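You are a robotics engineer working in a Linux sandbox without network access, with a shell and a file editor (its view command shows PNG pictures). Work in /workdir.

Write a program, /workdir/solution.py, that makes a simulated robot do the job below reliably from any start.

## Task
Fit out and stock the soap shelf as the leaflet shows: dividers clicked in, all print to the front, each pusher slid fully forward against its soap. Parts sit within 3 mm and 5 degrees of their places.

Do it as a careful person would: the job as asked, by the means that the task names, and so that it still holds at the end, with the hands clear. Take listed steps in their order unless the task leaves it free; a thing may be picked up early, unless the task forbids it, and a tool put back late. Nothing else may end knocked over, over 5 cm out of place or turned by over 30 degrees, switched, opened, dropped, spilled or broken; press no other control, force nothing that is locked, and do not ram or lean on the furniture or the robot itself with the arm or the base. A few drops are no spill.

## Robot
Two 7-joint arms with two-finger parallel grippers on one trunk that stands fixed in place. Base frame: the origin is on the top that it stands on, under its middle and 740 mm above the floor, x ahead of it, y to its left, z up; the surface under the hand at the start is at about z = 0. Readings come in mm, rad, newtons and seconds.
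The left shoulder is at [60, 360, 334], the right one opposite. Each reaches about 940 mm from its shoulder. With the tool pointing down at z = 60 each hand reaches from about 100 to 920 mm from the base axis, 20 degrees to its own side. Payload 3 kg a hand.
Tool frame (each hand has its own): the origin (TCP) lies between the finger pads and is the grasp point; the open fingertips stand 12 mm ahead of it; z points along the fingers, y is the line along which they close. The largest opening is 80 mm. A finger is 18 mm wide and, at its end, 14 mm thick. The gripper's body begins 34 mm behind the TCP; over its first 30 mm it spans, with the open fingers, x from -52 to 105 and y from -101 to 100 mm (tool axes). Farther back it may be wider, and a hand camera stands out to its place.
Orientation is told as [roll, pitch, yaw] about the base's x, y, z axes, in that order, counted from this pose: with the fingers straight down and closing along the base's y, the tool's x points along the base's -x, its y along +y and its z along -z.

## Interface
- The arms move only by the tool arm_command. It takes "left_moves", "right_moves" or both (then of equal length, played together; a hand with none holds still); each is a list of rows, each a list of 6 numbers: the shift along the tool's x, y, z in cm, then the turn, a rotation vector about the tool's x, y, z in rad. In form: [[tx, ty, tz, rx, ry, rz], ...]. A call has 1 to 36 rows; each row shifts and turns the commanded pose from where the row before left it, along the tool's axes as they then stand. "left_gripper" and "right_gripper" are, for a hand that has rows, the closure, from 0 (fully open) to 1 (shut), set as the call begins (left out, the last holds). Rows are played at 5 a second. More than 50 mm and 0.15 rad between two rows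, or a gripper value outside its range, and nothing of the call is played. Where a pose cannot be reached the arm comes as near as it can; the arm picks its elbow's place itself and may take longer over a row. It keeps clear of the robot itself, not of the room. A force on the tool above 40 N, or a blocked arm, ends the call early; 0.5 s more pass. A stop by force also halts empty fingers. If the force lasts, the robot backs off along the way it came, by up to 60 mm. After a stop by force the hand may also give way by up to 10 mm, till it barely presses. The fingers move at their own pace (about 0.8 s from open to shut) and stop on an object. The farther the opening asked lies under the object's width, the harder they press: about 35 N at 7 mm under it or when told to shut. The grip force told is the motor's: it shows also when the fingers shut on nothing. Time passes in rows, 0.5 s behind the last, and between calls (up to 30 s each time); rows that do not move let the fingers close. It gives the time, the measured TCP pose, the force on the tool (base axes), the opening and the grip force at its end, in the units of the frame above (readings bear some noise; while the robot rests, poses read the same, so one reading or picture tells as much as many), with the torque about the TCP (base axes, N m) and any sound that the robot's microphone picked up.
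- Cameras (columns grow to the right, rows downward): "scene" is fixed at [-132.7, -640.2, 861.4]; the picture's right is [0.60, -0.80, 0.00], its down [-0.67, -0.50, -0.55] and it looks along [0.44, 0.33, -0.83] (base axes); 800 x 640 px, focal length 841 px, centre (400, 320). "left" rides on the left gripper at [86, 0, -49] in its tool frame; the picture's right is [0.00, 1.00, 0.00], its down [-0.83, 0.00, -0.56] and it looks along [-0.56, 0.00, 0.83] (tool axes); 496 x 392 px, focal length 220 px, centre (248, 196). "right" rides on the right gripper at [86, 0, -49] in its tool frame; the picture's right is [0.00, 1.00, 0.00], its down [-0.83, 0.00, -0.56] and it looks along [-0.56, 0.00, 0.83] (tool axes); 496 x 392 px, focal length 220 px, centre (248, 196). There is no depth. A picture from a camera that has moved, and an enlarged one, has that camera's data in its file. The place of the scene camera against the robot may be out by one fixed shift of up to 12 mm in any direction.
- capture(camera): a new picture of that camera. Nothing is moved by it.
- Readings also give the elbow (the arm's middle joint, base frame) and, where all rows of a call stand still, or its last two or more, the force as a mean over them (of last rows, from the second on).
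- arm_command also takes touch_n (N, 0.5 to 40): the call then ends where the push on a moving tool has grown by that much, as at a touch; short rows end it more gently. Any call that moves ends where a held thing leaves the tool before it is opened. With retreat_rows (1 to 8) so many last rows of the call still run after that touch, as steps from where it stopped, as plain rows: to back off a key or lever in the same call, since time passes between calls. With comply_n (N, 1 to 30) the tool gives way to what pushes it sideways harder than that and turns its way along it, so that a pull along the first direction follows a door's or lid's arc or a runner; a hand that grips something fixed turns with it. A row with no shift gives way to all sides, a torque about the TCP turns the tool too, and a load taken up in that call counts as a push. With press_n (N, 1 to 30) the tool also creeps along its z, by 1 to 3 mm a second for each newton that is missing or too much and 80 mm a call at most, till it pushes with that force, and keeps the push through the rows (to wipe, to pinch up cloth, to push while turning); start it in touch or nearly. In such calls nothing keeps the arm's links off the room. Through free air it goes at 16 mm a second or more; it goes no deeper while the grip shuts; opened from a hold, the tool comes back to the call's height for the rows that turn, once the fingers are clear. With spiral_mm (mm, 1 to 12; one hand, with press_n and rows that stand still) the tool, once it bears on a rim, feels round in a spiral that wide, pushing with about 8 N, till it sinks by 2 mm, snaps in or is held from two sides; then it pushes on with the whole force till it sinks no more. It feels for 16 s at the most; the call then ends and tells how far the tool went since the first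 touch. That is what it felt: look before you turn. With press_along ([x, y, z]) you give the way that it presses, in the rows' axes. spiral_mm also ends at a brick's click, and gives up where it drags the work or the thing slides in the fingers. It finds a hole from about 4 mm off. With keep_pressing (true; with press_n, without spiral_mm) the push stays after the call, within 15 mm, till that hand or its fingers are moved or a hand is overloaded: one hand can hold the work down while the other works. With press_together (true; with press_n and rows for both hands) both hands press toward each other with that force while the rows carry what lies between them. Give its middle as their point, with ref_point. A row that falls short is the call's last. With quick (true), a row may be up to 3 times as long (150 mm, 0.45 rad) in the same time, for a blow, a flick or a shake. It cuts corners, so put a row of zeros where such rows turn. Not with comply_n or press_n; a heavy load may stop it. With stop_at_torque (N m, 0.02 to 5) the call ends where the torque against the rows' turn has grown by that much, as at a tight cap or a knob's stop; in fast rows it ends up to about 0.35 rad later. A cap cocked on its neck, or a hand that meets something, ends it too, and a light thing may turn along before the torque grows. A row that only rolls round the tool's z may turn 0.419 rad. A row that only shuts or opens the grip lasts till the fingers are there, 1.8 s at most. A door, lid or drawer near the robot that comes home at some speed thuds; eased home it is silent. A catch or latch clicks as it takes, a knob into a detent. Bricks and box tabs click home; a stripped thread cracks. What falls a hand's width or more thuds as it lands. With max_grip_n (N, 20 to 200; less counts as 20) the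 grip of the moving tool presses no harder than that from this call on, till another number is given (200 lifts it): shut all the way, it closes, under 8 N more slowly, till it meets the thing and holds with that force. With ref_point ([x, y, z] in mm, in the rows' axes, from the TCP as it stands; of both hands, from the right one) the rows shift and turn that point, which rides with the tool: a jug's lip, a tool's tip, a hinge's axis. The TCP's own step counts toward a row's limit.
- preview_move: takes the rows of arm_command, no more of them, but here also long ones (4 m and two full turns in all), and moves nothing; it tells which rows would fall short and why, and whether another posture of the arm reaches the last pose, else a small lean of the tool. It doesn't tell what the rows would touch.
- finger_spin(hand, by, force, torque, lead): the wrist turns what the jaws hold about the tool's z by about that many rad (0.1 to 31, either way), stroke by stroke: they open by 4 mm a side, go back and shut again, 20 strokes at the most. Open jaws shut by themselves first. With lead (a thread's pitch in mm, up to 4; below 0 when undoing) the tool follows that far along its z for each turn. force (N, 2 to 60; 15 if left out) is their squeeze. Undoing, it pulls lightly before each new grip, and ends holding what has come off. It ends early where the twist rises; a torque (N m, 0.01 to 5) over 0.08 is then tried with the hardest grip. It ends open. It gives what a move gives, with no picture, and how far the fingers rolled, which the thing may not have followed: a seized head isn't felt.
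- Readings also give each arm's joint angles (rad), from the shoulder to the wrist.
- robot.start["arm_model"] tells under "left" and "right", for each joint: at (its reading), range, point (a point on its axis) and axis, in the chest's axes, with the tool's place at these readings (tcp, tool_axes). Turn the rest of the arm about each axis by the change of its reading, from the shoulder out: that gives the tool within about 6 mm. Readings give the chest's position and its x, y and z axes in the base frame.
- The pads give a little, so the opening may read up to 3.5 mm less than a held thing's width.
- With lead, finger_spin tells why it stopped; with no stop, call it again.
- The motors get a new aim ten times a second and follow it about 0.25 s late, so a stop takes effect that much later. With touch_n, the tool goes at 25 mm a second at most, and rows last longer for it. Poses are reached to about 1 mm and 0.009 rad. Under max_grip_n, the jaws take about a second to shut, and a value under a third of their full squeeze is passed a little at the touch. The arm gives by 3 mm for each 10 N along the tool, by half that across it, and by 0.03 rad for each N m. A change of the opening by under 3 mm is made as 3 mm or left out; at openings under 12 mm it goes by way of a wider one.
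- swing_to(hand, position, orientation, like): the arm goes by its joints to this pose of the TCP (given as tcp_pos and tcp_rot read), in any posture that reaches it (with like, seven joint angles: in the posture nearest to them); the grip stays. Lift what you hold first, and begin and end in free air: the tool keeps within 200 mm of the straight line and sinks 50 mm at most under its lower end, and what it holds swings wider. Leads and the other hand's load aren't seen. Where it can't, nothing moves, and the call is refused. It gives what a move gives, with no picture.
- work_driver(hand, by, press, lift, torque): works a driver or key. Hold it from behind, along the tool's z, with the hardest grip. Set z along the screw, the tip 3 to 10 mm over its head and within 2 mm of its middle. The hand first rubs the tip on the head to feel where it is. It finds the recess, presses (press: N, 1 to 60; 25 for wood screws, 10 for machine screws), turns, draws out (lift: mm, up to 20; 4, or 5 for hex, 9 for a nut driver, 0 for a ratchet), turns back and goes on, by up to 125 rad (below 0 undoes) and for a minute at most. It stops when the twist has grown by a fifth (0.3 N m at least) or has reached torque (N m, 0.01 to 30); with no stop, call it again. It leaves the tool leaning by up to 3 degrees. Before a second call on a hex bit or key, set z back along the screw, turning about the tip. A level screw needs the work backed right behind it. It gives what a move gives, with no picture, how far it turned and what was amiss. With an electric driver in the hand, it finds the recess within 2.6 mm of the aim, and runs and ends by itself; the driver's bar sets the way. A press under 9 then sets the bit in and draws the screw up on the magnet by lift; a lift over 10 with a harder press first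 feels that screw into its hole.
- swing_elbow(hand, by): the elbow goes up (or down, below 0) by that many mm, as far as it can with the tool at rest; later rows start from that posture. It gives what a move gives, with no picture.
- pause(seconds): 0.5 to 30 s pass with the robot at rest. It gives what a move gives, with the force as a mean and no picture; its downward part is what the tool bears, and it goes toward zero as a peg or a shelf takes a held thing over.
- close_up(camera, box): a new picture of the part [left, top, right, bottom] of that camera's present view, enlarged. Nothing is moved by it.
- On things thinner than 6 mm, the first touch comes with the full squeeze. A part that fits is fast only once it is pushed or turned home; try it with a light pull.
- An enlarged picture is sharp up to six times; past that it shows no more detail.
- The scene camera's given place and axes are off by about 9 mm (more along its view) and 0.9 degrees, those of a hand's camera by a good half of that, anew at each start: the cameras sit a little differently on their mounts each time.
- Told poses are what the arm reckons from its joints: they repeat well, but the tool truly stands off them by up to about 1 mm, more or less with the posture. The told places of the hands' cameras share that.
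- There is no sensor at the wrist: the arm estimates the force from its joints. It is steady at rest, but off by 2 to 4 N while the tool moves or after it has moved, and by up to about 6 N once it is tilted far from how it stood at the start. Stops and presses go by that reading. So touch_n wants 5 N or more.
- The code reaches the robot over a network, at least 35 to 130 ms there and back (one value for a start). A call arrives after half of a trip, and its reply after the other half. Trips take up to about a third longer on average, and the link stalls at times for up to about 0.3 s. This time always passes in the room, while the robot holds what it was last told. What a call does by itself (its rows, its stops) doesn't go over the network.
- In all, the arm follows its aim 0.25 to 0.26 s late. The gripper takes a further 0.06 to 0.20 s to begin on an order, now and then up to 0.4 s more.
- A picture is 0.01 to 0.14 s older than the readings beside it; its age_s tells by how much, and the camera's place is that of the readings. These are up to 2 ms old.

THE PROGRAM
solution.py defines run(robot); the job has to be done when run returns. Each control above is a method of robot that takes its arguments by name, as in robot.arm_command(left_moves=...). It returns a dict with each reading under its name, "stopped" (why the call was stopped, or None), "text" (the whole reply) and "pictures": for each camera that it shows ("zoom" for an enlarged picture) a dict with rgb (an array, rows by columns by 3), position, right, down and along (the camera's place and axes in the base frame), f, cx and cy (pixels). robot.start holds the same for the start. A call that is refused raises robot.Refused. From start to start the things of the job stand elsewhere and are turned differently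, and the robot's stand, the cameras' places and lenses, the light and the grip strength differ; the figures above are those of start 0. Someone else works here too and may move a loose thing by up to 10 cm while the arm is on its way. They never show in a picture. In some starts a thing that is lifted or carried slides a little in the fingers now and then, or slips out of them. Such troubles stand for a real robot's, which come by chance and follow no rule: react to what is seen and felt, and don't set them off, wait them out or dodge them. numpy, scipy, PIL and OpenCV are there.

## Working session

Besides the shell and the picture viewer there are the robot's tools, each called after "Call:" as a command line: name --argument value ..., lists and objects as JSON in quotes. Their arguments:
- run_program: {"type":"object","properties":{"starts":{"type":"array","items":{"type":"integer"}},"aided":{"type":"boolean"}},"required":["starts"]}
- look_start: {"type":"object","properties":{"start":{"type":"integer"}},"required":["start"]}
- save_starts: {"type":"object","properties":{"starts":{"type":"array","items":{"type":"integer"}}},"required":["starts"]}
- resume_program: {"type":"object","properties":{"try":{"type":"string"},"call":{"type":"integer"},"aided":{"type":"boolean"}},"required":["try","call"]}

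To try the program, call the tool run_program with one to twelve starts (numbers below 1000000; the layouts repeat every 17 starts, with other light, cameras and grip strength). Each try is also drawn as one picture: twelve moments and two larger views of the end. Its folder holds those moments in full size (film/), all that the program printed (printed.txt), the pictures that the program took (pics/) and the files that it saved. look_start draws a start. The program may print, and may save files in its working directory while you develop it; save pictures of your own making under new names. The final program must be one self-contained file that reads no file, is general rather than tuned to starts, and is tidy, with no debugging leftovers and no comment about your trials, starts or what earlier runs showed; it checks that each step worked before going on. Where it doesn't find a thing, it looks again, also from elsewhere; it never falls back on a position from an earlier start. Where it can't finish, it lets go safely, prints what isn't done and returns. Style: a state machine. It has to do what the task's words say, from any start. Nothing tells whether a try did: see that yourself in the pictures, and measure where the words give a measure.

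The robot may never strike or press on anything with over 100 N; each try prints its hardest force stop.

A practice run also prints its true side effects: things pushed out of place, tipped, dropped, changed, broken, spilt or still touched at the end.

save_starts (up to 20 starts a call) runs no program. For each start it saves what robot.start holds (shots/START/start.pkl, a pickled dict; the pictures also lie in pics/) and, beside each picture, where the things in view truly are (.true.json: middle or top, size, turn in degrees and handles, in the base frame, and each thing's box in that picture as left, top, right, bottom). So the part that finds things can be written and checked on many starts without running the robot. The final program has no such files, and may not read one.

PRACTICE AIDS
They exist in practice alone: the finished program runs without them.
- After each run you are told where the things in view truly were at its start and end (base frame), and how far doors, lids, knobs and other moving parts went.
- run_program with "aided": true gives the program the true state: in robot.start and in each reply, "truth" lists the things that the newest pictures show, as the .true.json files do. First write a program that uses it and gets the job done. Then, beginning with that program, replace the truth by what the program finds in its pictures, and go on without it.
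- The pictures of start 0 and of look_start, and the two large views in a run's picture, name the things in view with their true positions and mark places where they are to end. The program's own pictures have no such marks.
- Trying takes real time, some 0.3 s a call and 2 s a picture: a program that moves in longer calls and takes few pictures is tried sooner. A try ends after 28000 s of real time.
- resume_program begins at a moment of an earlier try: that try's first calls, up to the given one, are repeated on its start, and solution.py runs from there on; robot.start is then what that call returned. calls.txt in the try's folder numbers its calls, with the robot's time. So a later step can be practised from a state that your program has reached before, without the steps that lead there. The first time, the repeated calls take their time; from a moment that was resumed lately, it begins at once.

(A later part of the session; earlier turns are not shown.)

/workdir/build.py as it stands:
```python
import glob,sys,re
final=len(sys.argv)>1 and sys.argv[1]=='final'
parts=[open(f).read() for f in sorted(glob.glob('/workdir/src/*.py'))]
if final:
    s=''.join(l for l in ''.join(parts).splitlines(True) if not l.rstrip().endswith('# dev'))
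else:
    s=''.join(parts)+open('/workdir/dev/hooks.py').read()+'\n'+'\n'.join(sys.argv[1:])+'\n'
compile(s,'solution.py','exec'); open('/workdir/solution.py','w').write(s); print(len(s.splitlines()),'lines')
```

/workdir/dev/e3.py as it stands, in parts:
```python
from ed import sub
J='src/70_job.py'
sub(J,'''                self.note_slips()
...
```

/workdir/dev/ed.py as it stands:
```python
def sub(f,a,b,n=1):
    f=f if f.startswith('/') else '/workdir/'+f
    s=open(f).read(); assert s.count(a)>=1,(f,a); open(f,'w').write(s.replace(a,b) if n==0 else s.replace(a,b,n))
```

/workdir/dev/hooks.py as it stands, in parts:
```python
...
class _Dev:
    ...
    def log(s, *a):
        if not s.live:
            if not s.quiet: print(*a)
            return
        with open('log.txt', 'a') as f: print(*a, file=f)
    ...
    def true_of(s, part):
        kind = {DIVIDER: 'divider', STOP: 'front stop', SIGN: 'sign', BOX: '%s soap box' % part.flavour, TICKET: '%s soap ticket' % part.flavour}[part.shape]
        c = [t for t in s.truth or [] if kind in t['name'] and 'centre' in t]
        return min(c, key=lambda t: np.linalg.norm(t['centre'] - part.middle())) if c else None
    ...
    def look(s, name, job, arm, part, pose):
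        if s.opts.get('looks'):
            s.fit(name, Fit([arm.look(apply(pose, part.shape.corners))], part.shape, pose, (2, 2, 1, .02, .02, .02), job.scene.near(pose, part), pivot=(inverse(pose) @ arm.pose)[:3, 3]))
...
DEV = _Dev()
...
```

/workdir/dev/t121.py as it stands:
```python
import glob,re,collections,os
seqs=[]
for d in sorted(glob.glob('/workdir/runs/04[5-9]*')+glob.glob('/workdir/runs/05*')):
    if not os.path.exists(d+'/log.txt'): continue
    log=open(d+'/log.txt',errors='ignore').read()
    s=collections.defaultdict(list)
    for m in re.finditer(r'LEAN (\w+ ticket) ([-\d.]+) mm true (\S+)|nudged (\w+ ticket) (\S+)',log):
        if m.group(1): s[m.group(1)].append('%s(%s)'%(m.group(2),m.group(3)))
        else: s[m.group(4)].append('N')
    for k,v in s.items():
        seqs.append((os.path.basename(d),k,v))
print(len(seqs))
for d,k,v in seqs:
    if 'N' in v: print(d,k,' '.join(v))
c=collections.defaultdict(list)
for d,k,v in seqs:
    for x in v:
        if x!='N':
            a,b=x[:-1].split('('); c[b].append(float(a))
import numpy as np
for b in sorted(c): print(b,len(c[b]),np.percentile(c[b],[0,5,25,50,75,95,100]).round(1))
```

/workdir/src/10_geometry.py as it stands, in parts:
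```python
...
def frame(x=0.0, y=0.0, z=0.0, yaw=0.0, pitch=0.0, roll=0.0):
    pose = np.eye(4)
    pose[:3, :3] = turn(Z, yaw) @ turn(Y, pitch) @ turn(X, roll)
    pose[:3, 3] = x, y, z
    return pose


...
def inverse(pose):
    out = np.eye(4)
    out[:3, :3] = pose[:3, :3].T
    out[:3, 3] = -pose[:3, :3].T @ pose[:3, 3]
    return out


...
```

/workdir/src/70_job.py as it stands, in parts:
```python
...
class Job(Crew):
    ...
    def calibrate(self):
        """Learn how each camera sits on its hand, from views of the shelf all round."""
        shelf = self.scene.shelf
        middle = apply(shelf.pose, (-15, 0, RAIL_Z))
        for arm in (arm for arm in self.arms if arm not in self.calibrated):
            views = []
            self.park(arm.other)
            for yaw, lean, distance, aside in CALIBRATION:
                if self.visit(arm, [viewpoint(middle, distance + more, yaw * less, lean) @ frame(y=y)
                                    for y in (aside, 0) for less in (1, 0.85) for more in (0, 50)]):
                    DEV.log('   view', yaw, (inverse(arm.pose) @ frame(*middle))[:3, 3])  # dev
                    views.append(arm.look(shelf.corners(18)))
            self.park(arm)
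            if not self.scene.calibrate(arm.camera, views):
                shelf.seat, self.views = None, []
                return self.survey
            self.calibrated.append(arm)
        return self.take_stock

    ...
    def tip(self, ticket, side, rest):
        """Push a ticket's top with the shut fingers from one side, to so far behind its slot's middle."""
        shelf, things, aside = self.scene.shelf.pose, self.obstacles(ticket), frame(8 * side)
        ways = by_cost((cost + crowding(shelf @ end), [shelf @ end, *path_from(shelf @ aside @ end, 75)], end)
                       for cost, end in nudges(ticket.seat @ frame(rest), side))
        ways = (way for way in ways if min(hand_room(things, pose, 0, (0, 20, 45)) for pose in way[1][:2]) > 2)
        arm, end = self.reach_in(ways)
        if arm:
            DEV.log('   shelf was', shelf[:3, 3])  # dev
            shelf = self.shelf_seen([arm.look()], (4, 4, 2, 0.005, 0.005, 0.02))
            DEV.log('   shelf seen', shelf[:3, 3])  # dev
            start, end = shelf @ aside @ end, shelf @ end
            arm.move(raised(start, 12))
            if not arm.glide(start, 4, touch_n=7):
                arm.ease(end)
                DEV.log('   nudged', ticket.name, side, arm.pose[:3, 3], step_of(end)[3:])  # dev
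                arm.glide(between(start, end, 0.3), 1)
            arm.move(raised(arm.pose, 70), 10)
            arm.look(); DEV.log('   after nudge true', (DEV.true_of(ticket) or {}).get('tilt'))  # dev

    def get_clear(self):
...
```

```bash
cd /workdir; sed -i "s#glob.glob('/workdir/runs/04\[5-9\]\*')+glob.glob('/workdir/runs/05\*')#glob.glob('/workdir/runs/'+__import__('sys').argv[1]+'*')#" dev/t121.py; python3 dev/t121.py '05[78]' | head -30; grep -a -h "after nudge" runs/05[78]*/log.txt | awk '{printf "%s ", $4}'; echo; grep -a -B7 -A3 "stops so far: 1" runs/057_start425/log.txt | head -12 | cut -c1-220; grep -a -B16 "TROUBLE the rose pusher" runs/057_start425/log.txt | grep -a -v swing | cut -c1-170;  grep -a -B6 "TROUBLE the sign is not" runs/057_start427/log.txt | cut -c1-170
```

```text
36
057_start423 ocean ticket 4.6(8) N N -2.4(4) N N -0.2(0)
057_start423 rose ticket -3.6(8) N N -0.9(0) -0.5(0)
057_start423 lemon ticket -1.4(4) -2.6(4) N N -1.9(3)
057_start425 ocean ticket 4.1(8) N N 3.6(7) N N -1.6(3) -0.9(3) -1.6(3) -1.6(2)
057_start425 rose ticket 4.1(8) N N 3.3(6) N N -0.3(0) 0.9(0) -0.2(0) -0.0(0)
057_start425 lemon ticket 1.7(2) 1.7(2) 1.6(2) 2.4(2) N N -0.3(0) -0.2(0)
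057_start426 rose ticket -3.8(8) N N -0.3(0)
057_start427 lemon ticket -4.3(8) N N -0.5(0) -0.5(0)
057_start430 ocean ticket -3.9(8) N N -0.5(0) -0.5(0)
057_start430 rose ticket -3.8(8) N N -0.7(0) -0.7(0)
057_start431 rose ticket -2.9(8) N N -1.9(3) -1.6(3) -1.7(3) -2.1(3)
058_start422 rose ticket -3.9(8) N N -1.0(0) -1.0(0)
0 70 [-1.  -0.7 -0.2  0.1  0.3  1.   2.1]
2 9 [-1.6 -1.6  1.2  1.4  1.7  2.1  2.4]
3 14 [-2.1 -2.  -1.8 -1.7 -1.6  1.5  1.6]
4 3 [-2.6 -2.6 -2.5 -2.4 -1.9 -1.5 -1.4]
6 1 [3.3 3.3 3.3 3.3 3.3 3.3 3.3]
7 1 [3.6 3.6 3.6 3.6 3.6 3.6 3.6]
8 10 [-4.3 -4.1 -3.9 -3.7  2.3  4.4  4.6]
8 4 8 0 7 0 4 3 8 7 8 6 7 3 7 0 8 0 8 0 6 0 8 0 8 0 7 3 8 0 
   fit 226 resting lemon ticket sup 1.00 n 198 d [ 2.16  1.23 -0.35] [ 2.1 -0.9 -5.1]
    glide l [ 140.3 -118.3   22.2] err [0.3 0.3 0.1] [ 2. -1.  4.] F [-1. -0. -0.] w 49.1  
    glide l [ 140.3 -118.3   11.6] err [ 0.2 -0.5  1.1] [ 2. -1. -5.] F [-1.  0.  4.] w 49.1 {'touch_n': 7} 
   closed 45.1 [-0.6  1.6  3.3] [-0.44  0.32  1.86  0.   -0.    0.01]
TROUBLE the fingers did not close on the lemon ticket
PRINT the fingers did not close on the lemon ticket; trying again
== recover  call 1210 t=1887 real=1365
    glide l [ 140.4 -118.8   12.7] err [0. 0. 0.] [0. 0. 0.] F [-1.  2.  1.] w 49.1 {'touch_n': 7} stops so far: 1, the hardest at 40 N
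    glide l [ 140.4 -118.8   42.7] err [-0.2 -0.6  0. ] [0. 0. 0.] F [-0.  0. -2.] w 49.1  stops so far: 1, the hardest at 40 N
    glide l [ 140.2 -119.4  139.1] err [-0.4  0.8  0.2] [0. 0. 0.] F [-3. -0. -2.] w 49.1  stops so far: 1, the hardest at 40 N
== next_step  call 1213 t=1892 real=1367
== search  call 1213 t=1892 real=1367
    glide r [354.4 -85.3 129.2] err [ 0.6 -0.4  0.1] [0. 0. 0.] F [-1.  0.  1.] w 38.7  
    glide r [354.4 -85.3 198.2] err [-0.2 -0.4  0. ] [0. 0. 0.] F [-3.  1.  1.] w 38.7  
   fit 121 review rose soap sup 0.86 n 104 d [-0.04  1.05  0.4 ] [ 4.8 -6.   2.8]
   paint 0.94
== next_step  call 682 t=977 real=713
== push  call 682 t=977 real=713
   fit 122 shelf sup 0.84 n 297 d [ 0.12 -0.8   1.28] [2.  0.5 3.4]
    glide r [434.2 -83.4  98.4] err [-0.5 -0.  -0.1] [0. 1. 3.] F [-1. -1.  2.] w 0.0  
    glide r [434.2 -83.4  78.4] err [ 0.2 -0.4 -0.1] [0. 1. 3.] F [-4. -1. -0.] w 0.0 {'touch_n': 7} 
    glide r [367.9 -84.   78.4] err [ 5.2 -0.8 -0.2] [0. 1. 3.] F [-1.  1.  1.] w 0.0 {'touch_n': 6} stopped in row 18 (right hand): TOUCH
   pushed [-2.21 -0.87  0.2 ] [-0.8  1.2  1.2]
    glide r [377.1 -84.8  78.2] err [-0.2  0.6  0.2] [ 0. -0. -0.] F [-2.  2.  1.] w 0.0  
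    glide r [376.9 -84.2 148.4] err [-0.4 -0.2 -0.2] [0. 0. 0.] F [-2. -0. -1.] w 0.0  
   fit 123 shelf sup 0.96 n 323 d [ 0.19 -0.07  1.31] [1.5 0.7 2.1]
   pusher left 2.044277082769515
TROUBLE the rose pusher is not fully forward
== approach  call 696 t=1056 real=841
    swing r [ 279. -169.  200.] [-0.41 -1.22  1.18  2.89  1.15  1.45 -2.5 ] dq 0.09  
    swing r [ 339. -235.  248.] [-0.69 -1.    0.96  2.78  0.93  1.45 -1.87] dq 0.07  
    swing r [ 378. -502.  336.] [-1.18 -0.69  0.6   2.57  0.51  1.35 -0.77] dq 0.06  
    swing r [ 314. -652.  382.] [-1.4  -0.6   0.45  2.46  0.3   1.25 -0.3 ] dq 0.06  
   fit 132 stand sup 0.23 n 216 d [ 0.83 -8.83  0.  ] [ 0.   0.  51.9]
TROUBLE the sign is not where it was
```

```bash
cd /workdir/dev; python3 - <<'EOF'
from ed import sub
sub('src/70_job.py', "            arm.look(); DEV.log('   after nudge true', (DEV.true_of(ticket) or {}).get('tilt'))  # dev\n", "")
sub('src/70_job.py', "                    DEV.log('   view', yaw, (inverse(arm.pose) @ frame(*middle))[:3, 3])  # dev\n", "")
EOF
cd /workdir; python3 build.py
```

```text
2919 lines
```

Call:
run_program --starts '[432,433,434,435,436,437,438,439,440,441,446,448]' --aided true

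```text
start 432: the program ran to its end; ended at 1683 s after 1078 calls; force stops 0; side effects: none; picture: runs/060_start432/film.png
truly, at the start (base frame, mm): front stop middle [278.0, -553.0, 27.0], turned -97.0 degrees; rose soap ticket middle [199.0, -543.0, 21.0], turned -97.0 degrees; rose soap box middle [144.0, 23.0, 44.0], turned 22.0 degrees; rose soap box middle [200.0, 261.0, 44.0], turned -11.0 degrees; front stop middle [318.0, -558.0, 27.0], turned -97.0 degrees; lemon soap ticket middle [238.0, -548.0, 21.0], turned -97.0 degrees; lemon soap box middle [470.0, 62.0, 44.0], turned -62.0 degrees; front stop middle [357.0, -564.0, 27.0], turned -97.0 degrees; ocean soap ticket middle [159.0, -538.0, 21.0], turned -97.0 degrees; ocean soap box middle [156.0, -53.0, 44.0], turned 146.0 degrees; ocean soap box middle [159.0, 126.0, 44.0], turned -42.0 degrees; divider middle [367.0, -336.0, 30.0], turned -86.0 degrees; divider middle [370.0, -372.0, 30.0], turned -86.0 degrees; divider middle [372.0, -408.0, 30.0], turned -86.0 degrees; divider middle [374.0, -444.0, 30.0], turned -86.0 degrees; leaflet middle [614.0, -307.0, 133.0], turned -89.0 degrees
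truly, at the end (base frame, mm): front stop middle [273.0, -216.0, 35.0], turned -89.0 degrees; rose soap ticket middle [234.0, -85.0, 29.0], turned -90.0 degrees; rose soap box middle [325.0, -85.0, 60.0], turned -90.0 degrees; rose soap box middle [293.0, -85.0, 60.0], turned -90.0 degrees; front stop middle [271.0, -84.0, 35.0], turned -90.0 degrees; lemon soap ticket middle [234.0, -150.0, 29.0], turned -90.0 degrees; lemon soap box middle [326.0, -150.0, 60.0], turned -90.0 degrees; lemon soap box middle [294.0, -150.0, 60.0], turned -90.0 degrees; front stop middle [273.0, -149.0, 35.0], turned -90.0 degrees; ocean soap ticket middle [234.0, -216.0, 29.0], turned -90.0 degrees; ocean soap box middle [294.0, -216.0, 60.0], turned -90.0 degrees; ocean soap box middle [326.0, -216.0, 60.0], turned -90.0 degrees; offer sign middle [434.0, -150.0, 90.0], turned -90.0 degrees; divider middle [350.0, -183.0, 38.0], turned -90.0 degrees; divider middle [350.0, -249.0, 38.0], turned -90.0 degrees; divider middle [350.0, -117.0, 38.0], turned -90.0 degrees
truly, parts that move: right pusher slides from 0 (shut) to 118 (open) mm: 0 at the start, 0 to 0 on the way, 0 at the end; left pusher slides from 0 (shut) to 118 (open) mm: 0 at the start, 0 to 0 on the way, 0 at the end; middle pusher slides from 0 (shut) to 118 (open) mm: 0 at the start, 0 to 0 on the way, 0 at the end
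The shelf is fitted out and stocked.

start 433: the program ran to its end; ended at 1386 s after 940 calls; force stops 0; side effects: none; picture: runs/060_start433/film.png
truly, at the start (base frame, mm): front stop middle [379.0, -422.0, 27.0], turned -89.0 degrees; rose soap ticket middle [299.0, -424.0, 21.0], turned -89.0 degrees; rose soap box middle [338.0, 454.0, 44.0], turned -42.0 degrees; rose soap box middle [498.0, -61.0, 44.0], turned 86.0 degrees; front stop middle [419.0, -421.0, 27.0], turned -89.0 degrees; lemon soap ticket middle [339.0, -423.0, 21.0], turned -89.0 degrees; lemon soap box middle [235.0, 368.0, 44.0], turned 43.0 degrees; front stop middle [459.0, -420.0, 27.0], turned -89.0 degrees; ocean soap ticket middle [259.0, -424.0, 21.0], turned -89.0 degrees; ocean soap box middle [239.0, 240.0, 44.0], turned 87.0 degrees; ocean soap box middle [321.0, 227.0, 44.0], turned 144.0 degrees; offer sign middle [467.0, 196.0, 82.0], turned -119.0 degrees; divider middle [323.0, -215.0, 30.0], turned -81.0 degrees; divider middle [329.0, -250.0, 30.0], turned -81.0 degrees; divider middle [334.0, -286.0, 30.0], turned -81.0 degrees; divider middle [340.0, -321.0, 30.0], turned -81.0 degrees
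truly, at the end (base frame, mm): front stop middle [271.0, 16.0, 35.0], turned -90.0 degrees; rose soap ticket middle [233.0, 17.0, 29.0], turned -90.0 degrees; rose soap box middle [294.0, 16.0, 60.0], turned -90.0 degrees; rose soap box middle [326.0, 17.0, 60.0], turned -90.0 degrees; front stop middle [273.0, -50.0, 35.0], turned -90.0 degrees; lemon soap ticket middle [233.0, -49.0, 29.0], turned -90.0 degrees; lemon soap box middle [326.0, -51.0, 60.0], turned -90.0 degrees; lemon soap box middle [294.0, -50.0, 60.0], turned -90.0 degrees; front stop middle [273.0, -116.0, 35.0], turned -90.0 degrees; ocean soap ticket middle [233.0, -115.0, 29.0], turned -90.0 degrees; ocean soap box middle [326.0, -114.0, 60.0], turned -90.0 degrees; ocean soap box middle [294.0, -116.0, 60.0], turned -90.0 degrees; offer sign middle [434.0, -50.0, 90.0], turned -90.0 degrees; divider middle [350.0, -149.0, 38.0], turned -90.0 degrees; divider middle [350.0, -83.0, 38.0], turned -90.0 degrees; divider middle [350.0, -17.0, 38.0], turned -90.0 degrees
The shelf is fitted out and stocked.

start 434: the program ran to its end; ended at 3114 s after 1919 calls; force stops 0; side effects: none; picture: runs/060_start434/film.png
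truly, at the start (base frame, mm): front stop middle [280.0, -240.0, 27.0], turned -80.0 degrees; rose soap ticket middle [202.0, -254.0, 21.0], turned -80.0 degrees; rose soap box middle [308.0, 506.0, 44.0], turned 52.0 degrees; rose soap box middle [421.0, 637.0, 44.0], turned 46.0 degrees; front stop middle [320.0, -234.0, 27.0], turned -80.0 degrees; lemon soap ticket middle [241.0, -247.0, 21.0], turned -80.0 degrees; lemon soap box middle [234.0, 353.0, 44.0], turned 85.0 degrees; lemon soap box middle [353.0, 316.0, 44.0], turned -43.0 degrees; front stop middle [359.0, -227.0, 27.0], turned -80.0 degrees; ocean soap ticket middle [162.0, -260.0, 21.0], turned -80.0 degrees; ocean soap box middle [601.0, 336.0, 44.0], turned -172.0 degrees; ocean soap box middle [306.0, 419.0, 44.0], turned -126.0 degrees; offer sign middle [449.0, 394.0, 82.0], turned -82.0 degrees; divider middle [352.0, -17.0, 30.0], turned -96.0 degrees; divider middle [348.0, -53.0, 30.0], turned -96.0 degrees; divider middle [345.0, -89.0, 30.0], turned -96.0 degrees
truly, at the end (base frame, mm): front stop middle [272.0, 81.0, 35.0], turned -91.0 degrees; rose soap ticket middle [233.0, 214.0, 29.0], turned -90.0 degrees; rose soap box middle [326.0, 214.0, 60.0], turned -90.0 degrees; rose soap box middle [294.0, 215.0, 60.0], turned -90.0 degrees; front stop middle [272.0, 147.0, 35.0], turned -90.0 degrees; lemon soap ticket middle [233.0, 148.0, 29.0], turned -90.0 degrees; lemon soap box middle [325.0, 147.0, 60.0], turned -90.0 degrees; lemon soap box middle [293.0, 147.0, 60.0], turned -90.0 degrees; front stop middle [271.0, 214.0, 35.0], turned -90.0 degrees; ocean soap ticket middle [232.0, 82.0, 29.0], turned -90.0 degrees; ocean soap box middle [325.0, 82.0, 60.0], turned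 -90.0 degrees; ocean soap box middle [293.0, 82.0, 60.0], turned -90.0 degrees; offer sign middle [433.0, 146.0, 90.0], turned -90.0 degrees; divider middle [355.0, 7.0, 13.0], turned 87.0 degrees; divider middle [349.0, 114.0, 38.0], turned -90.0 degrees; divider middle [349.0, 180.0, 38.0], turned -90.0 degrees
The shelf is fitted out and stocked.

start 435: the program ran to its end; ended at 1359 s after 887 calls; force stops 0; side effects: none; picture: runs/060_start435/film.png
truly, at the start (base frame, mm): front stop middle [337.0, -363.0, 27.0], turned -85.0 degrees; rose soap ticket middle [257.0, -370.0, 21.0], turned -85.0 degrees; rose soap box middle [215.0, 258.0, 44.0], turned 117.0 degrees; rose soap box middle [213.0, 384.0, 44.0], turned -98.0 degrees; front stop middle [377.0, -359.0, 27.0], turned -85.0 degrees; lemon soap ticket middle [297.0, -366.0, 21.0], turned -85.0 degrees; lemon soap box middle [485.0, -23.0, 44.0], turned 64.0 degrees; lemon soap box middle [286.0, 362.0, 44.0], turned 121.0 degrees; front stop middle [417.0, -356.0, 27.0], turned -85.0 degrees; ocean soap ticket middle [217.0, -373.0, 21.0], turned -85.0 degrees; ocean soap box middle [298.0, 233.0, 44.0], turned 28.0 degrees; ocean soap box middle [517.0, 426.0, 44.0], turned -26.0 degrees; offer sign middle [425.0, 375.0, 82.0], turned -99.0 degrees; divider middle [229.0, -129.0, 30.0], turned -89.0 degrees; divider middle [230.0, -165.0, 30.0], turned -89.0 degrees; divider middle [231.0, -201.0, 30.0], turned -89.0 degrees
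truly, at the end (base frame, mm): front stop middle [273.0, 116.0, 35.0], turned -90.0 degrees; rose soap ticket middle [235.0, 116.0, 29.0], turned -90.0 degrees; rose soap box middle [294.0, 116.0, 60.0], turned -90.0 degrees; rose soap box middle [326.0, 116.0, 60.0], turned -90.0 degrees; front stop middle [271.0, 51.0, 35.0], turned -90.0 degrees; lemon soap ticket middle [234.0, 50.0, 29.0], turned -90.0 degrees; lemon soap box middle [326.0, 51.0, 60.0], turned -90.0 degrees; lemon soap box middle [294.0, 50.0, 60.0], turned -90.0 degrees; front stop middle [273.0, -16.0, 35.0], turned -90.0 degrees; ocean soap ticket middle [234.0, -16.0, 29.0], turned -90.0 degrees; ocean soap box middle [326.0, -15.0, 60.0], turned -90.0 degrees; ocean soap box middle [294.0, -16.0, 60.0], turned -90.0 degrees; offer sign middle [434.0, 50.0, 90.0], turned -90.0 degrees; divider middle [350.0, -49.0, 38.0], turned -90.0 degrees; divider middle [350.0, 17.0, 38.0], turned -90.0 degrees; divider middle [350.0, 83.0, 38.0], turned -90.0 degrees
The shelf is fitted out and stocked.

start 436: the program ran to its end; ended at 1183 s after 804 calls; force stops 0; side effects: none; picture: runs/060_start436/film.png
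truly, at the start (base frame, mm): front stop middle [336.0, -451.0, 27.0], turned -73.0 degrees; rose soap ticket middle [259.0, -474.0, 21.0], turned -73.0 degrees; rose soap box middle [609.0, 273.0, 44.0], turned -175.0 degrees; front stop middle [374.0, -439.0, 27.0], turned -73.0 degrees; lemon soap ticket middle [298.0, -462.0, 21.0], turned -73.0 degrees; lemon soap box middle [328.0, 134.0, 44.0], turned -165.0 degrees; lemon soap box middle [535.0, 193.0, 44.0], turned -83.0 degrees; front stop middle [413.0, -428.0, 27.0], turned -73.0 degrees; ocean soap ticket middle [221.0, -485.0, 21.0], turned -73.0 degrees; ocean soap box middle [206.0, 174.0, 44.0], turned 156.0 degrees; ocean soap box middle [290.0, 438.0, 44.0], turned -69.0 degrees; offer sign middle [429.0, 249.0, 82.0], turned -89.0 degrees; divider middle [330.0, -231.0, 30.0], turned -97.0 degrees; divider middle [326.0, -266.0, 30.0], turned -97.0 degrees; divider middle [321.0, -302.0, 30.0], turned -97.0 degrees; divider middle [317.0, -338.0, 30.0], turned -97.0 degrees
truly, at the end (base frame, mm): front stop middle [272.0, -50.0, 35.0], turned -90.0 degrees; rose soap ticket middle [234.0, 15.0, 29.0], turned -89.0 degrees; rose soap box middle [325.0, 15.0, 60.0], turned -90.0 degrees; rose soap box middle [293.0, 16.0, 60.0], turned -90.0 degrees; front stop middle [273.0, 16.0, 35.0], turned -90.0 degrees; lemon soap ticket middle [233.0, -50.0, 29.0], turned -90.0 degrees; lemon soap box middle [293.0, -50.0, 60.0], turned -90.0 degrees; lemon soap box middle [325.0, -50.0, 60.0], turned -90.0 degrees; front stop middle [272.0, -115.0, 35.0], turned -90.0 degrees; ocean soap ticket middle [233.0, -116.0, 29.0], turned -89.0 degrees; ocean soap box middle [293.0, -116.0, 60.0],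 turned -90.0 degrees; ocean soap box middle [325.0, -115.0, 60.0], turned -90.0 degrees; offer sign middle [434.0, -50.0, 90.0], turned -90.0 degrees; divider middle [349.0, -149.0, 38.0], turned -90.0 degrees; divider middle [349.0, -83.0, 38.0], turned -90.0 degrees; divider middle [349.0, -17.0, 38.0], turned -90.0 degrees
The shelf is fitted out and stocked.

start 437: the program ran to its end; ended at 2014 s after 1344 calls; force stops 0; side effects: none; picture: runs/060_start437/film.png
truly, at the start (base frame, mm): front stop middle [320.0, -568.0, 27.0], turned -103.0 degrees; rose soap ticket middle [242.0, -550.0, 21.0], turned -103.0 degrees; rose soap box middle [567.0, 177.0, 44.0], turned 30.0 degrees; rose soap box middle [279.0, 89.0, 44.0], turned 62.0 degrees; front stop middle [359.0, -577.0, 27.0], turned -103.0 degrees; lemon soap ticket middle [281.0, -559.0, 21.0], turned -103.0 degrees; lemon soap box middle [113.0, 177.0, 44.0], turned -11.0 degrees; lemon soap box middle [482.0, 75.0, 44.0], turned 3.0 degrees; front stop middle [398.0, -586.0, 27.0], turned -103.0 degrees; ocean soap ticket middle [203.0, -541.0, 21.0], turned -103.0 degrees; ocean soap box middle [291.0, 342.0, 44.0], turned -10.0 degrees; ocean soap box middle [197.0, 8.0, 44.0], turned -18.0 degrees; offer sign middle [428.0, 172.0, 82.0], turned -91.0 degrees; divider middle [292.0, -318.0, 30.0], turned -102.0 degrees; divider middle [284.0, -353.0, 30.0], turned -102.0 degrees; divider middle [276.0, -388.0, 30.0], turned -102.0 degrees
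truly, at the end (base frame, mm): front stop middle [271.0, -84.0, 35.0], turned -89.0 degrees; rose soap ticket middle [233.0, -84.0, 29.0], turned -90.0 degrees; rose soap box middle [292.0, -85.0, 60.0], turned -89.0 degrees; rose soap box middle [324.0, -85.0, 60.0], turned -89.0 degrees; front stop middle [271.0, -216.0, 35.0], turned -89.0 degrees; lemon soap ticket middle [233.0, -152.0, 29.0], turned -90.0 degrees; lemon soap box middle [325.0, -149.0, 60.0], turned -89.0 degrees; lemon soap box middle [293.0, -151.0, 60.0], turned -89.0 degrees; front stop middle [272.0, -151.0, 35.0], turned -90.0 degrees; ocean soap ticket middle [232.0, -218.0, 29.0], turned -89.0 degrees; ocean soap box middle [294.0, -218.0, 60.0], turned -89.0 degrees; ocean soap box middle [326.0, -217.0, 60.0], turned -89.0 degrees; offer sign middle [432.0, -149.0, 90.0], turned -89.0 degrees; divider middle [349.0, -183.0, 38.0], turned -89.0 degrees; divider middle [348.0, -51.0, 38.0], turned -89.0 degrees; divider middle [349.0, -117.0, 38.0], turned -89.0 degrees
The shelf is fitted out and stocked.

start 438: the program ran to its end; ended at 1192 s after 785 calls; force stops 0; side effects: none; picture: runs/060_start438/film.png
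truly, at the start (base frame, mm): front stop middle [364.0, -342.0, 27.0], turned -81.0 degrees; rose soap ticket middle [285.0, -355.0, 21.0], turned -81.0 degrees; rose soap box middle [56.0, 208.0, 44.0], turned -166.0 degrees; rose soap box middle [269.0, 407.0, 44.0], turned -32.0 degrees; front stop middle [404.0, -335.0, 27.0], turned -81.0 degrees; lemon soap ticket middle [325.0, -348.0, 21.0], turned -81.0 degrees; lemon soap box middle [388.0, 246.0, 44.0], turned -172.0 degrees; lemon soap box middle [241.0, 312.0, 44.0], turned 116.0 degrees; front stop middle [443.0, -328.0, 27.0], turned -81.0 degrees; ocean soap ticket middle [246.0, -361.0, 21.0], turned -81.0 degrees; ocean soap box middle [164.0, 219.0, 44.0], turned 73.0 degrees; ocean soap box middle [431.0, 468.0, 44.0], turned -39.0 degrees; offer sign middle [583.0, 295.0, 82.0], turned -74.0 degrees; divider middle [307.0, -119.0, 30.0], turned -75.0 degrees; divider middle [316.0, -154.0, 30.0], turned -75.0 degrees; divider middle [326.0, -189.0, 30.0], turned -75.0 degrees
truly, at the end (base frame, mm): front stop middle [272.0, 116.0, 35.0], turned -89.0 degrees; rose soap ticket middle [232.0, 117.0, 29.0], turned -89.0 degrees; rose soap box middle [325.0, 117.0, 60.0], turned -90.0 degrees; rose soap box middle [293.0, 117.0, 60.0], turned -90.0 degrees; front stop middle [271.0, 50.0, 35.0], turned -90.0 degrees; lemon soap ticket middle [233.0, 50.0, 29.0], turned -90.0 degrees; lemon soap box middle [325.0, 51.0, 60.0], turned -90.0 degrees; lemon soap box middle [293.0, 51.0, 60.0], turned -90.0 degrees; front stop middle [273.0, -16.0, 35.0], turned -90.0 degrees; ocean soap ticket middle [232.0, -16.0, 29.0], turned -90.0 degrees; ocean soap box middle [325.0, -15.0, 60.0],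 turned -90.0 degrees; ocean soap box middle [293.0, -15.0, 60.0], turned -90.0 degrees; offer sign middle [432.0, 51.0, 90.0], turned -90.0 degrees; divider middle [349.0, -49.0, 38.0], turned -90.0 degrees; divider middle [349.0, 17.0, 38.0], turned -90.0 degrees; divider middle [349.0, 83.0, 38.0], turned -90.0 degrees
The shelf is fitted out and stocked.

start 439: the program ran to its end; ended at 1234 s after 836 calls; force stops 0; side effects: none; picture: runs/060_start439/film.png
truly, at the start (base frame, mm): front stop middle [371.0, -340.0, 27.0], turned -77.0 degrees; rose soap ticket middle [293.0, -358.0, 21.0], turned -77.0 degrees; rose soap box middle [245.0, 427.0, 44.0], turned -52.0 degrees; rose soap box middle [490.0, 15.0, 44.0], turned -100.0 degrees; front stop middle [410.0, -330.0, 27.0], turned -77.0 degrees; lemon soap ticket middle [332.0, -349.0, 21.0], turned -77.0 degrees; lemon soap box middle [168.0, 95.0, 44.0], turned 59.0 degrees; lemon soap box middle [286.0, 299.0, 44.0], turned 119.0 degrees; front stop middle [449.0, -321.0, 27.0], turned -77.0 degrees; ocean soap ticket middle [255.0, -368.0, 21.0], turned -77.0 degrees; ocean soap box middle [130.0, 185.0, 44.0], turned -85.0 degrees; ocean soap box middle [435.0, 418.0, 44.0], turned 18.0 degrees; offer sign middle [361.0, 280.0, 82.0], turned -90.0 degrees; divider middle [305.0, -120.0, 30.0], turned -99.0 degrees; divider middle [299.0, -156.0, 30.0], turned -99.0 degrees; divider middle [293.0, -191.0, 30.0], turned -99.0 degrees
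truly, at the end (base frame, mm): front stop middle [273.0, 116.0, 35.0], turned -90.0 degrees; rose soap ticket middle [233.0, 116.0, 29.0], turned -90.0 degrees; rose soap box middle [326.0, 116.0, 60.0], turned -90.0 degrees; rose soap box middle [294.0, 116.0, 60.0], turned -90.0 degrees; front stop middle [273.0, 50.0, 35.0], turned -90.0 degrees; lemon soap ticket middle [234.0, 50.0, 29.0], turned -90.0 degrees; lemon soap box middle [294.0, 49.0, 60.0], turned -90.0 degrees; lemon soap box middle [326.0, 50.0, 60.0], turned -90.0 degrees; front stop middle [273.0, -16.0, 35.0], turned -90.0 degrees; ocean soap ticket middle [234.0, -17.0, 29.0], turned -90.0 degrees; ocean soap box middle [326.0, -16.0, 60.0], turned -90.0 degrees; ocean soap box middle [294.0, -16.0, 60.0], turned -90.0 degrees; offer sign middle [433.0, 50.0, 90.0], turned -90.0 degrees; divider middle [350.0, 149.0, 38.0], turned -90.0 degrees; divider middle [350.0, -49.0, 38.0], turned -90.0 degrees; divider middle [350.0, 17.0, 38.0], turned -90.0 degrees
The shelf is fitted out and stocked.

start 440: the program ran to its end; ended at 1219 s after 794 calls; force stops 0; side effects: none; picture: runs/060_start440/film.png
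truly, at the start (base frame, mm): front stop middle [370.0, -336.0, 27.0], turned -91.0 degrees; rose soap ticket middle [290.0, -335.0, 21.0], turned -91.0 degrees; rose soap box middle [517.0, 379.0, 44.0], turned 168.0 degrees; rose soap box middle [253.0, 456.0, 44.0], turned 87.0 degrees; front stop middle [410.0, -337.0, 27.0], turned -91.0 degrees; lemon soap ticket middle [330.0, -335.0, 21.0], turned -91.0 degrees; lemon soap box middle [295.0, 267.0, 44.0], turned 107.0 degrees; lemon soap box middle [369.0, 454.0, 44.0], turned 124.0 degrees; front stop middle [450.0, -337.0, 27.0], turned -91.0 degrees; ocean soap ticket middle [250.0, -334.0, 21.0], turned -91.0 degrees; ocean soap box middle [399.0, 167.0, 44.0], turned 103.0 degrees; ocean soap box middle [171.0, 71.0, 44.0], turned 132.0 degrees; offer sign middle [451.0, 285.0, 82.0], turned -90.0 degrees; divider middle [318.0, -153.0, 30.0], turned -93.0 degrees; divider middle [316.0, -189.0, 30.0], turned -93.0 degrees; divider middle [314.0, -225.0, 30.0], turned -93.0 degrees
truly, at the end (base frame, mm): front stop middle [271.0, 66.0, 35.0], turned -90.0 degrees; rose soap ticket middle [234.0, 66.0, 29.0], turned -90.0 degrees; rose soap box middle [293.0, 66.0, 60.0], turned -90.0 degrees; rose soap box middle [325.0, 66.0, 60.0], turned -90.0 degrees; front stop middle [272.0, 0.0, 35.0], turned -90.0 degrees; lemon soap ticket middle [233.0, 1.0, 29.0], turned -90.0 degrees; lemon soap box middle [325.0, 1.0, 60.0], turned -90.0 degrees; lemon soap box middle [293.0, 0.0, 60.0], turned -90.0 degrees; front stop middle [273.0, -66.0, 35.0], turned -90.0 degrees; ocean soap ticket middle [234.0, -65.0, 29.0], turned -90.0 degrees; ocean soap box middle [294.0, -65.0, 60.0], turned -90.0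 degrees; ocean soap box middle [326.0, -65.0, 60.0], turned -90.0 degrees; offer sign middle [434.0, 1.0, 90.0], turned -90.0 degrees; divider middle [350.0, -98.0, 38.0], turned -90.0 degrees; divider middle [349.0, -32.0, 38.0], turned -90.0 degrees; divider middle [349.0, 34.0, 38.0], turned -90.0 degrees
The shelf is fitted out and stocked.

start 441: the program ran to its end; ended at 1298 s after 830 calls; force stops 0; side effects: none; picture: runs/060_start441/film.png
truly, at the start (base frame, mm): front stop middle [338.0, -241.0, 27.0], turned -96.0 degrees; rose soap ticket middle [259.0, -233.0, 21.0], turned -96.0 degrees; rose soap box middle [307.0, 528.0, 44.0], turned -30.0 degrees; rose soap box middle [122.0, 154.0, 44.0], turned 170.0 degrees; front stop middle [378.0, -245.0, 27.0], turned -96.0 degrees; lemon soap ticket middle [298.0, -237.0, 21.0], turned -96.0 degrees; lemon soap box middle [271.0, 427.0, 44.0], turned 128.0 degrees; lemon soap box middle [232.0, 316.0, 44.0], turned 32.0 degrees; front stop middle [418.0, -249.0, 27.0], turned -96.0 degrees; ocean soap ticket middle [219.0, -229.0, 21.0], turned -96.0 degrees; ocean soap box middle [404.0, 317.0, 44.0], turned -131.0 degrees; ocean soap box middle [530.0, 450.0, 44.0], turned -24.0 degrees; offer sign middle [449.0, 474.0, 82.0], turned -92.0 degrees; divider middle [318.0, -38.0, 30.0], turned -90.0 degrees; divider middle [318.0, -74.0, 30.0], turned -90.0 degrees; divider middle [318.0, -110.0, 30.0], turned -90.0 degrees
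truly, at the end (base frame, mm): front stop middle [273.0, 150.0, 35.0], turned -90.0 degrees; rose soap ticket middle [233.0, 216.0, 29.0], turned -90.0 degrees; rose soap box middle [326.0, 216.0, 60.0], turned -90.0 degrees; rose soap box middle [294.0, 216.0, 60.0], turned -90.0 degrees; front stop middle [273.0, 216.0, 35.0], turned -90.0 degrees; lemon soap ticket middle [233.0, 149.0, 29.0], turned -90.0 degrees; lemon soap box middle [326.0, 150.0, 60.0], turned -90.0 degrees; lemon soap box middle [294.0, 150.0, 60.0], turned -90.0 degrees; front stop middle [272.0, 84.0, 35.0], turned -89.0 degrees; ocean soap ticket middle [234.0, 84.0, 29.0], turned -90.0 degrees; ocean soap box middle [326.0, 83.0, 60.0], turned -90.0 degrees; ocean soap box middle [294.0, 83.0, 60.0], turned -90.0 degrees; offer sign middle [432.0, 150.0, 90.0], turned -90.0 degrees; divider middle [350.0, 51.0, 38.0], turned -90.0 degrees; divider middle [350.0, 117.0, 38.0], turned -90.0 degrees; divider middle [350.0, 183.0, 38.0], turned -90.0 degrees
The shelf is fitted out and stocked.

start 446: the program ran to its end; ended at 1412 s after 897 calls; force stops 0; side effects: none; picture: runs/060_start446/film.png
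truly, at the start (base frame, mm): front stop middle [273.0, -568.0, 27.0], turned -94.0 degrees; rose soap ticket middle [193.0, -563.0, 21.0], turned -94.0 degrees; rose soap box middle [94.0, -22.0, 44.0], turned -69.0 degrees; rose soap box middle [448.0, -151.0, 44.0], turned 131.0 degrees; front stop middle [313.0, -571.0, 27.0], turned -94.0 degrees; lemon soap ticket middle [233.0, -566.0, 21.0], turned -94.0 degrees; lemon soap box middle [282.0, 248.0, 44.0], turned 13.0 degrees; front stop middle [353.0, -574.0, 27.0], turned -94.0 degrees; ocean soap ticket middle [153.0, -560.0, 21.0], turned -94.0 degrees; ocean soap box middle [410.0, 244.0, 44.0], turned 101.0 degrees; offer sign middle [423.0, 81.0, 82.0], turned -97.0 degrees; divider middle [343.0, -366.0, 30.0], turned -99.0 degrees; divider middle [338.0, -401.0, 30.0], turned -99.0 degrees; divider middle [332.0, -437.0, 30.0], turned -99.0 degrees; divider middle [327.0, -472.0, 30.0], turned -99.0 degrees; leaflet middle [600.0, -186.0, 133.0], turned -93.0 degrees
truly, at the end (base frame, mm): front stop middle [224.0, -200.0, 35.0], turned -90.0 degrees; rose soap ticket middle [185.0, -133.0, 29.0], turned -89.0 degrees; rose soap box middle [276.0, -134.0, 60.0], turned -90.0 degrees; rose soap box middle [244.0, -135.0, 60.0], turned -90.0 degrees; front stop middle [222.0, -265.0, 35.0], turned -90.0 degrees; lemon soap ticket middle [184.0, -201.0, 29.0], turned -90.0 degrees; lemon soap box middle [245.0, -201.0, 60.0], turned -90.0 degrees; lemon soap box middle [277.0, -200.0, 60.0], turned -90.0 degrees; front stop middle [222.0, -134.0, 35.0], turned -90.0 degrees; ocean soap ticket middle [185.0, -266.0, 29.0], turned -90.0 degrees; ocean soap box middle [277.0, -265.0, 60.0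], turned -90.0 degrees; ocean soap box middle [245.0, -266.0, 60.0], turned -90.0 degrees; offer sign middle [384.0, -199.0, 90.0], turned -90.0 degrees; divider middle [300.0, -101.0, 38.0], turned -90.0 degrees; divider middle [301.0, -299.0, 38.0], turned -90.0 degrees; divider middle [301.0, -233.0, 38.0], turned -90.0 degrees
truly, parts that move: left pusher slides from 0 (shut) to 118 (open) mm: 0 at the start, 0 to 0 on the way, 0 at the end; middle pusher slides from 0 (shut) to 118 (open) mm: 0 at the start, 0 to 0 on the way, 0 at the end; right pusher slides from 0 (shut) to 118 (open) mm: 0 at the start, 0 to 0 on the way, 0 at the end
The shelf is fitted out and stocked.

start 448: the program ran to its end; ended at 1618 s after 992 calls; force stops 1, the hardest at 40 N; side effects: none; picture: runs/060_start448/film.png
truly, at the start (base frame, mm): front stop middle [258.0, -587.0, 27.0], turned -77.0 degrees; rose soap ticket middle [180.0, -604.0, 21.0], turned -77.0 degrees; rose soap box middle [319.0, 261.0, 44.0], turned -134.0 degrees; front stop middle [297.0, -578.0, 27.0], turned -77.0 degrees; lemon soap ticket middle [219.0, -595.0, 21.0], turned -77.0 degrees; lemon soap box middle [484.0, -8.0, 44.0], turned -103.0 degrees; front stop middle [336.0, -569.0, 27.0], turned -77.0 degrees; ocean soap ticket middle [141.0, -613.0, 21.0], turned -77.0 degrees; ocean soap box middle [92.0, 29.0, 44.0], turned -53.0 degrees; ocean soap box middle [80.0, 129.0, 44.0], turned -92.0 degrees; offer sign middle [376.0, 111.0, 82.0], turned -85.0 degrees; divider middle [309.0, -376.0, 30.0], turned -91.0 degrees; divider middle [309.0, -412.0, 30.0], turned -91.0 degrees; divider middle [309.0, -448.0, 30.0], turned -91.0 degrees;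 divider middle [308.0, -484.0, 30.0], turned -91.0 degrees; leaflet middle [562.0, -333.0, 133.0], turned -92.0 degrees
truly, at the end (base frame, mm): front stop middle [223.0, -266.0, 35.0], turned -90.0 degrees; rose soap ticket middle [184.0, -133.0, 29.0], turned -90.0 degrees; rose soap box middle [276.0, -134.0, 60.0], turned -90.0 degrees; rose soap box middle [244.0, -134.0, 60.0], turned -90.0 degrees; front stop middle [223.0, -200.0, 35.0], turned -90.0 degrees; lemon soap ticket middle [185.0, -200.0, 29.0], turned -90.0 degrees; lemon soap box middle [276.0, -199.0, 60.0], turned -90.0 degrees; lemon soap box middle [244.0, -201.0, 60.0], turned -90.0 degrees; front stop middle [222.0, -134.0, 35.0], turned -90.0 degrees; ocean soap ticket middle [184.0, -267.0, 29.0], turned -90.0 degrees; ocean soap box middle [276.0, -265.0, 60.0], turned -90.0 degrees; ocean soap box middle [244.0, -266.0, 60.0], turned -90.0 degrees; offer sign middle [385.0, -199.0, 90.0], turned -90.0 degrees; divider middle [300.0, -101.0, 38.0], turned -90.0 degrees; divider middle [300.0, -167.0, 38.0], turned -90.0 degrees; divider middle [300.0, -299.0, 38.0], turned -90.0 degrees
truly, parts that move: left pusher slides from 0 (shut) to 118 (open) mm: 0 at the start, 0 to 0 on the way, 0 at the end; middle pusher slides from 0 (shut) to 118 (open) mm: 0 at the start, 0 to 0 on the way, 0 at the end
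The shelf is fitted out and stocked.
```

```bash
cd /workdir; ls; cat dev/brief.sh; wc -l src/*.py; ls runs 2>/dev/null | tail -15
```

```text
build.py
c1.py
c2.py
c3.py
c4.py
dev
e1.py
e2.py
e3.py
k1.py
k2.py
kin.py
lib0.py
m1.py
m2.py
met.py
mont.py
pics
runs
shots
solution.py
src
start0
v
#!/bin/bash
# brief.sh RUNPREFIX
for d in /workdir/runs/$1*; do echo "## $(basename $d) $(grep '^==' $d/log.txt | tail -1 | cut -c3-) refused $(grep -c '^refused' $d/log.txt) handovers $(grep -c '^== hand_over' $d/log.txt)"
grep -E "TROUBLE|STUCK|SLID|VERDICT|PRINT Not|^== show" $d/log.txt | cut -c1-${2:-260} | uniq -c | sed 's/^ *1 /  /' | head -${3:-14}; done
    18 src/00_head.py
   127 src/10_geometry.py
   118 src/20_chain.py
   241 src/30_shapes.py
   421 src/40_vision.py
   156 src/45_fallen.py
   311 src/50_arms.py
   324 src/60_scene.py
   324 src/65_plans.py
   111 src/68_crew.py
   604 src/70_job.py
     5 src/90_run.py
  2760 total
059_start407
059_start421
059_start429
060_start432
060_start433
060_start434
060_start435
060_start436
060_start437
060_start438
060_start439
060_start440
060_start441
060_start446
060_start448
```

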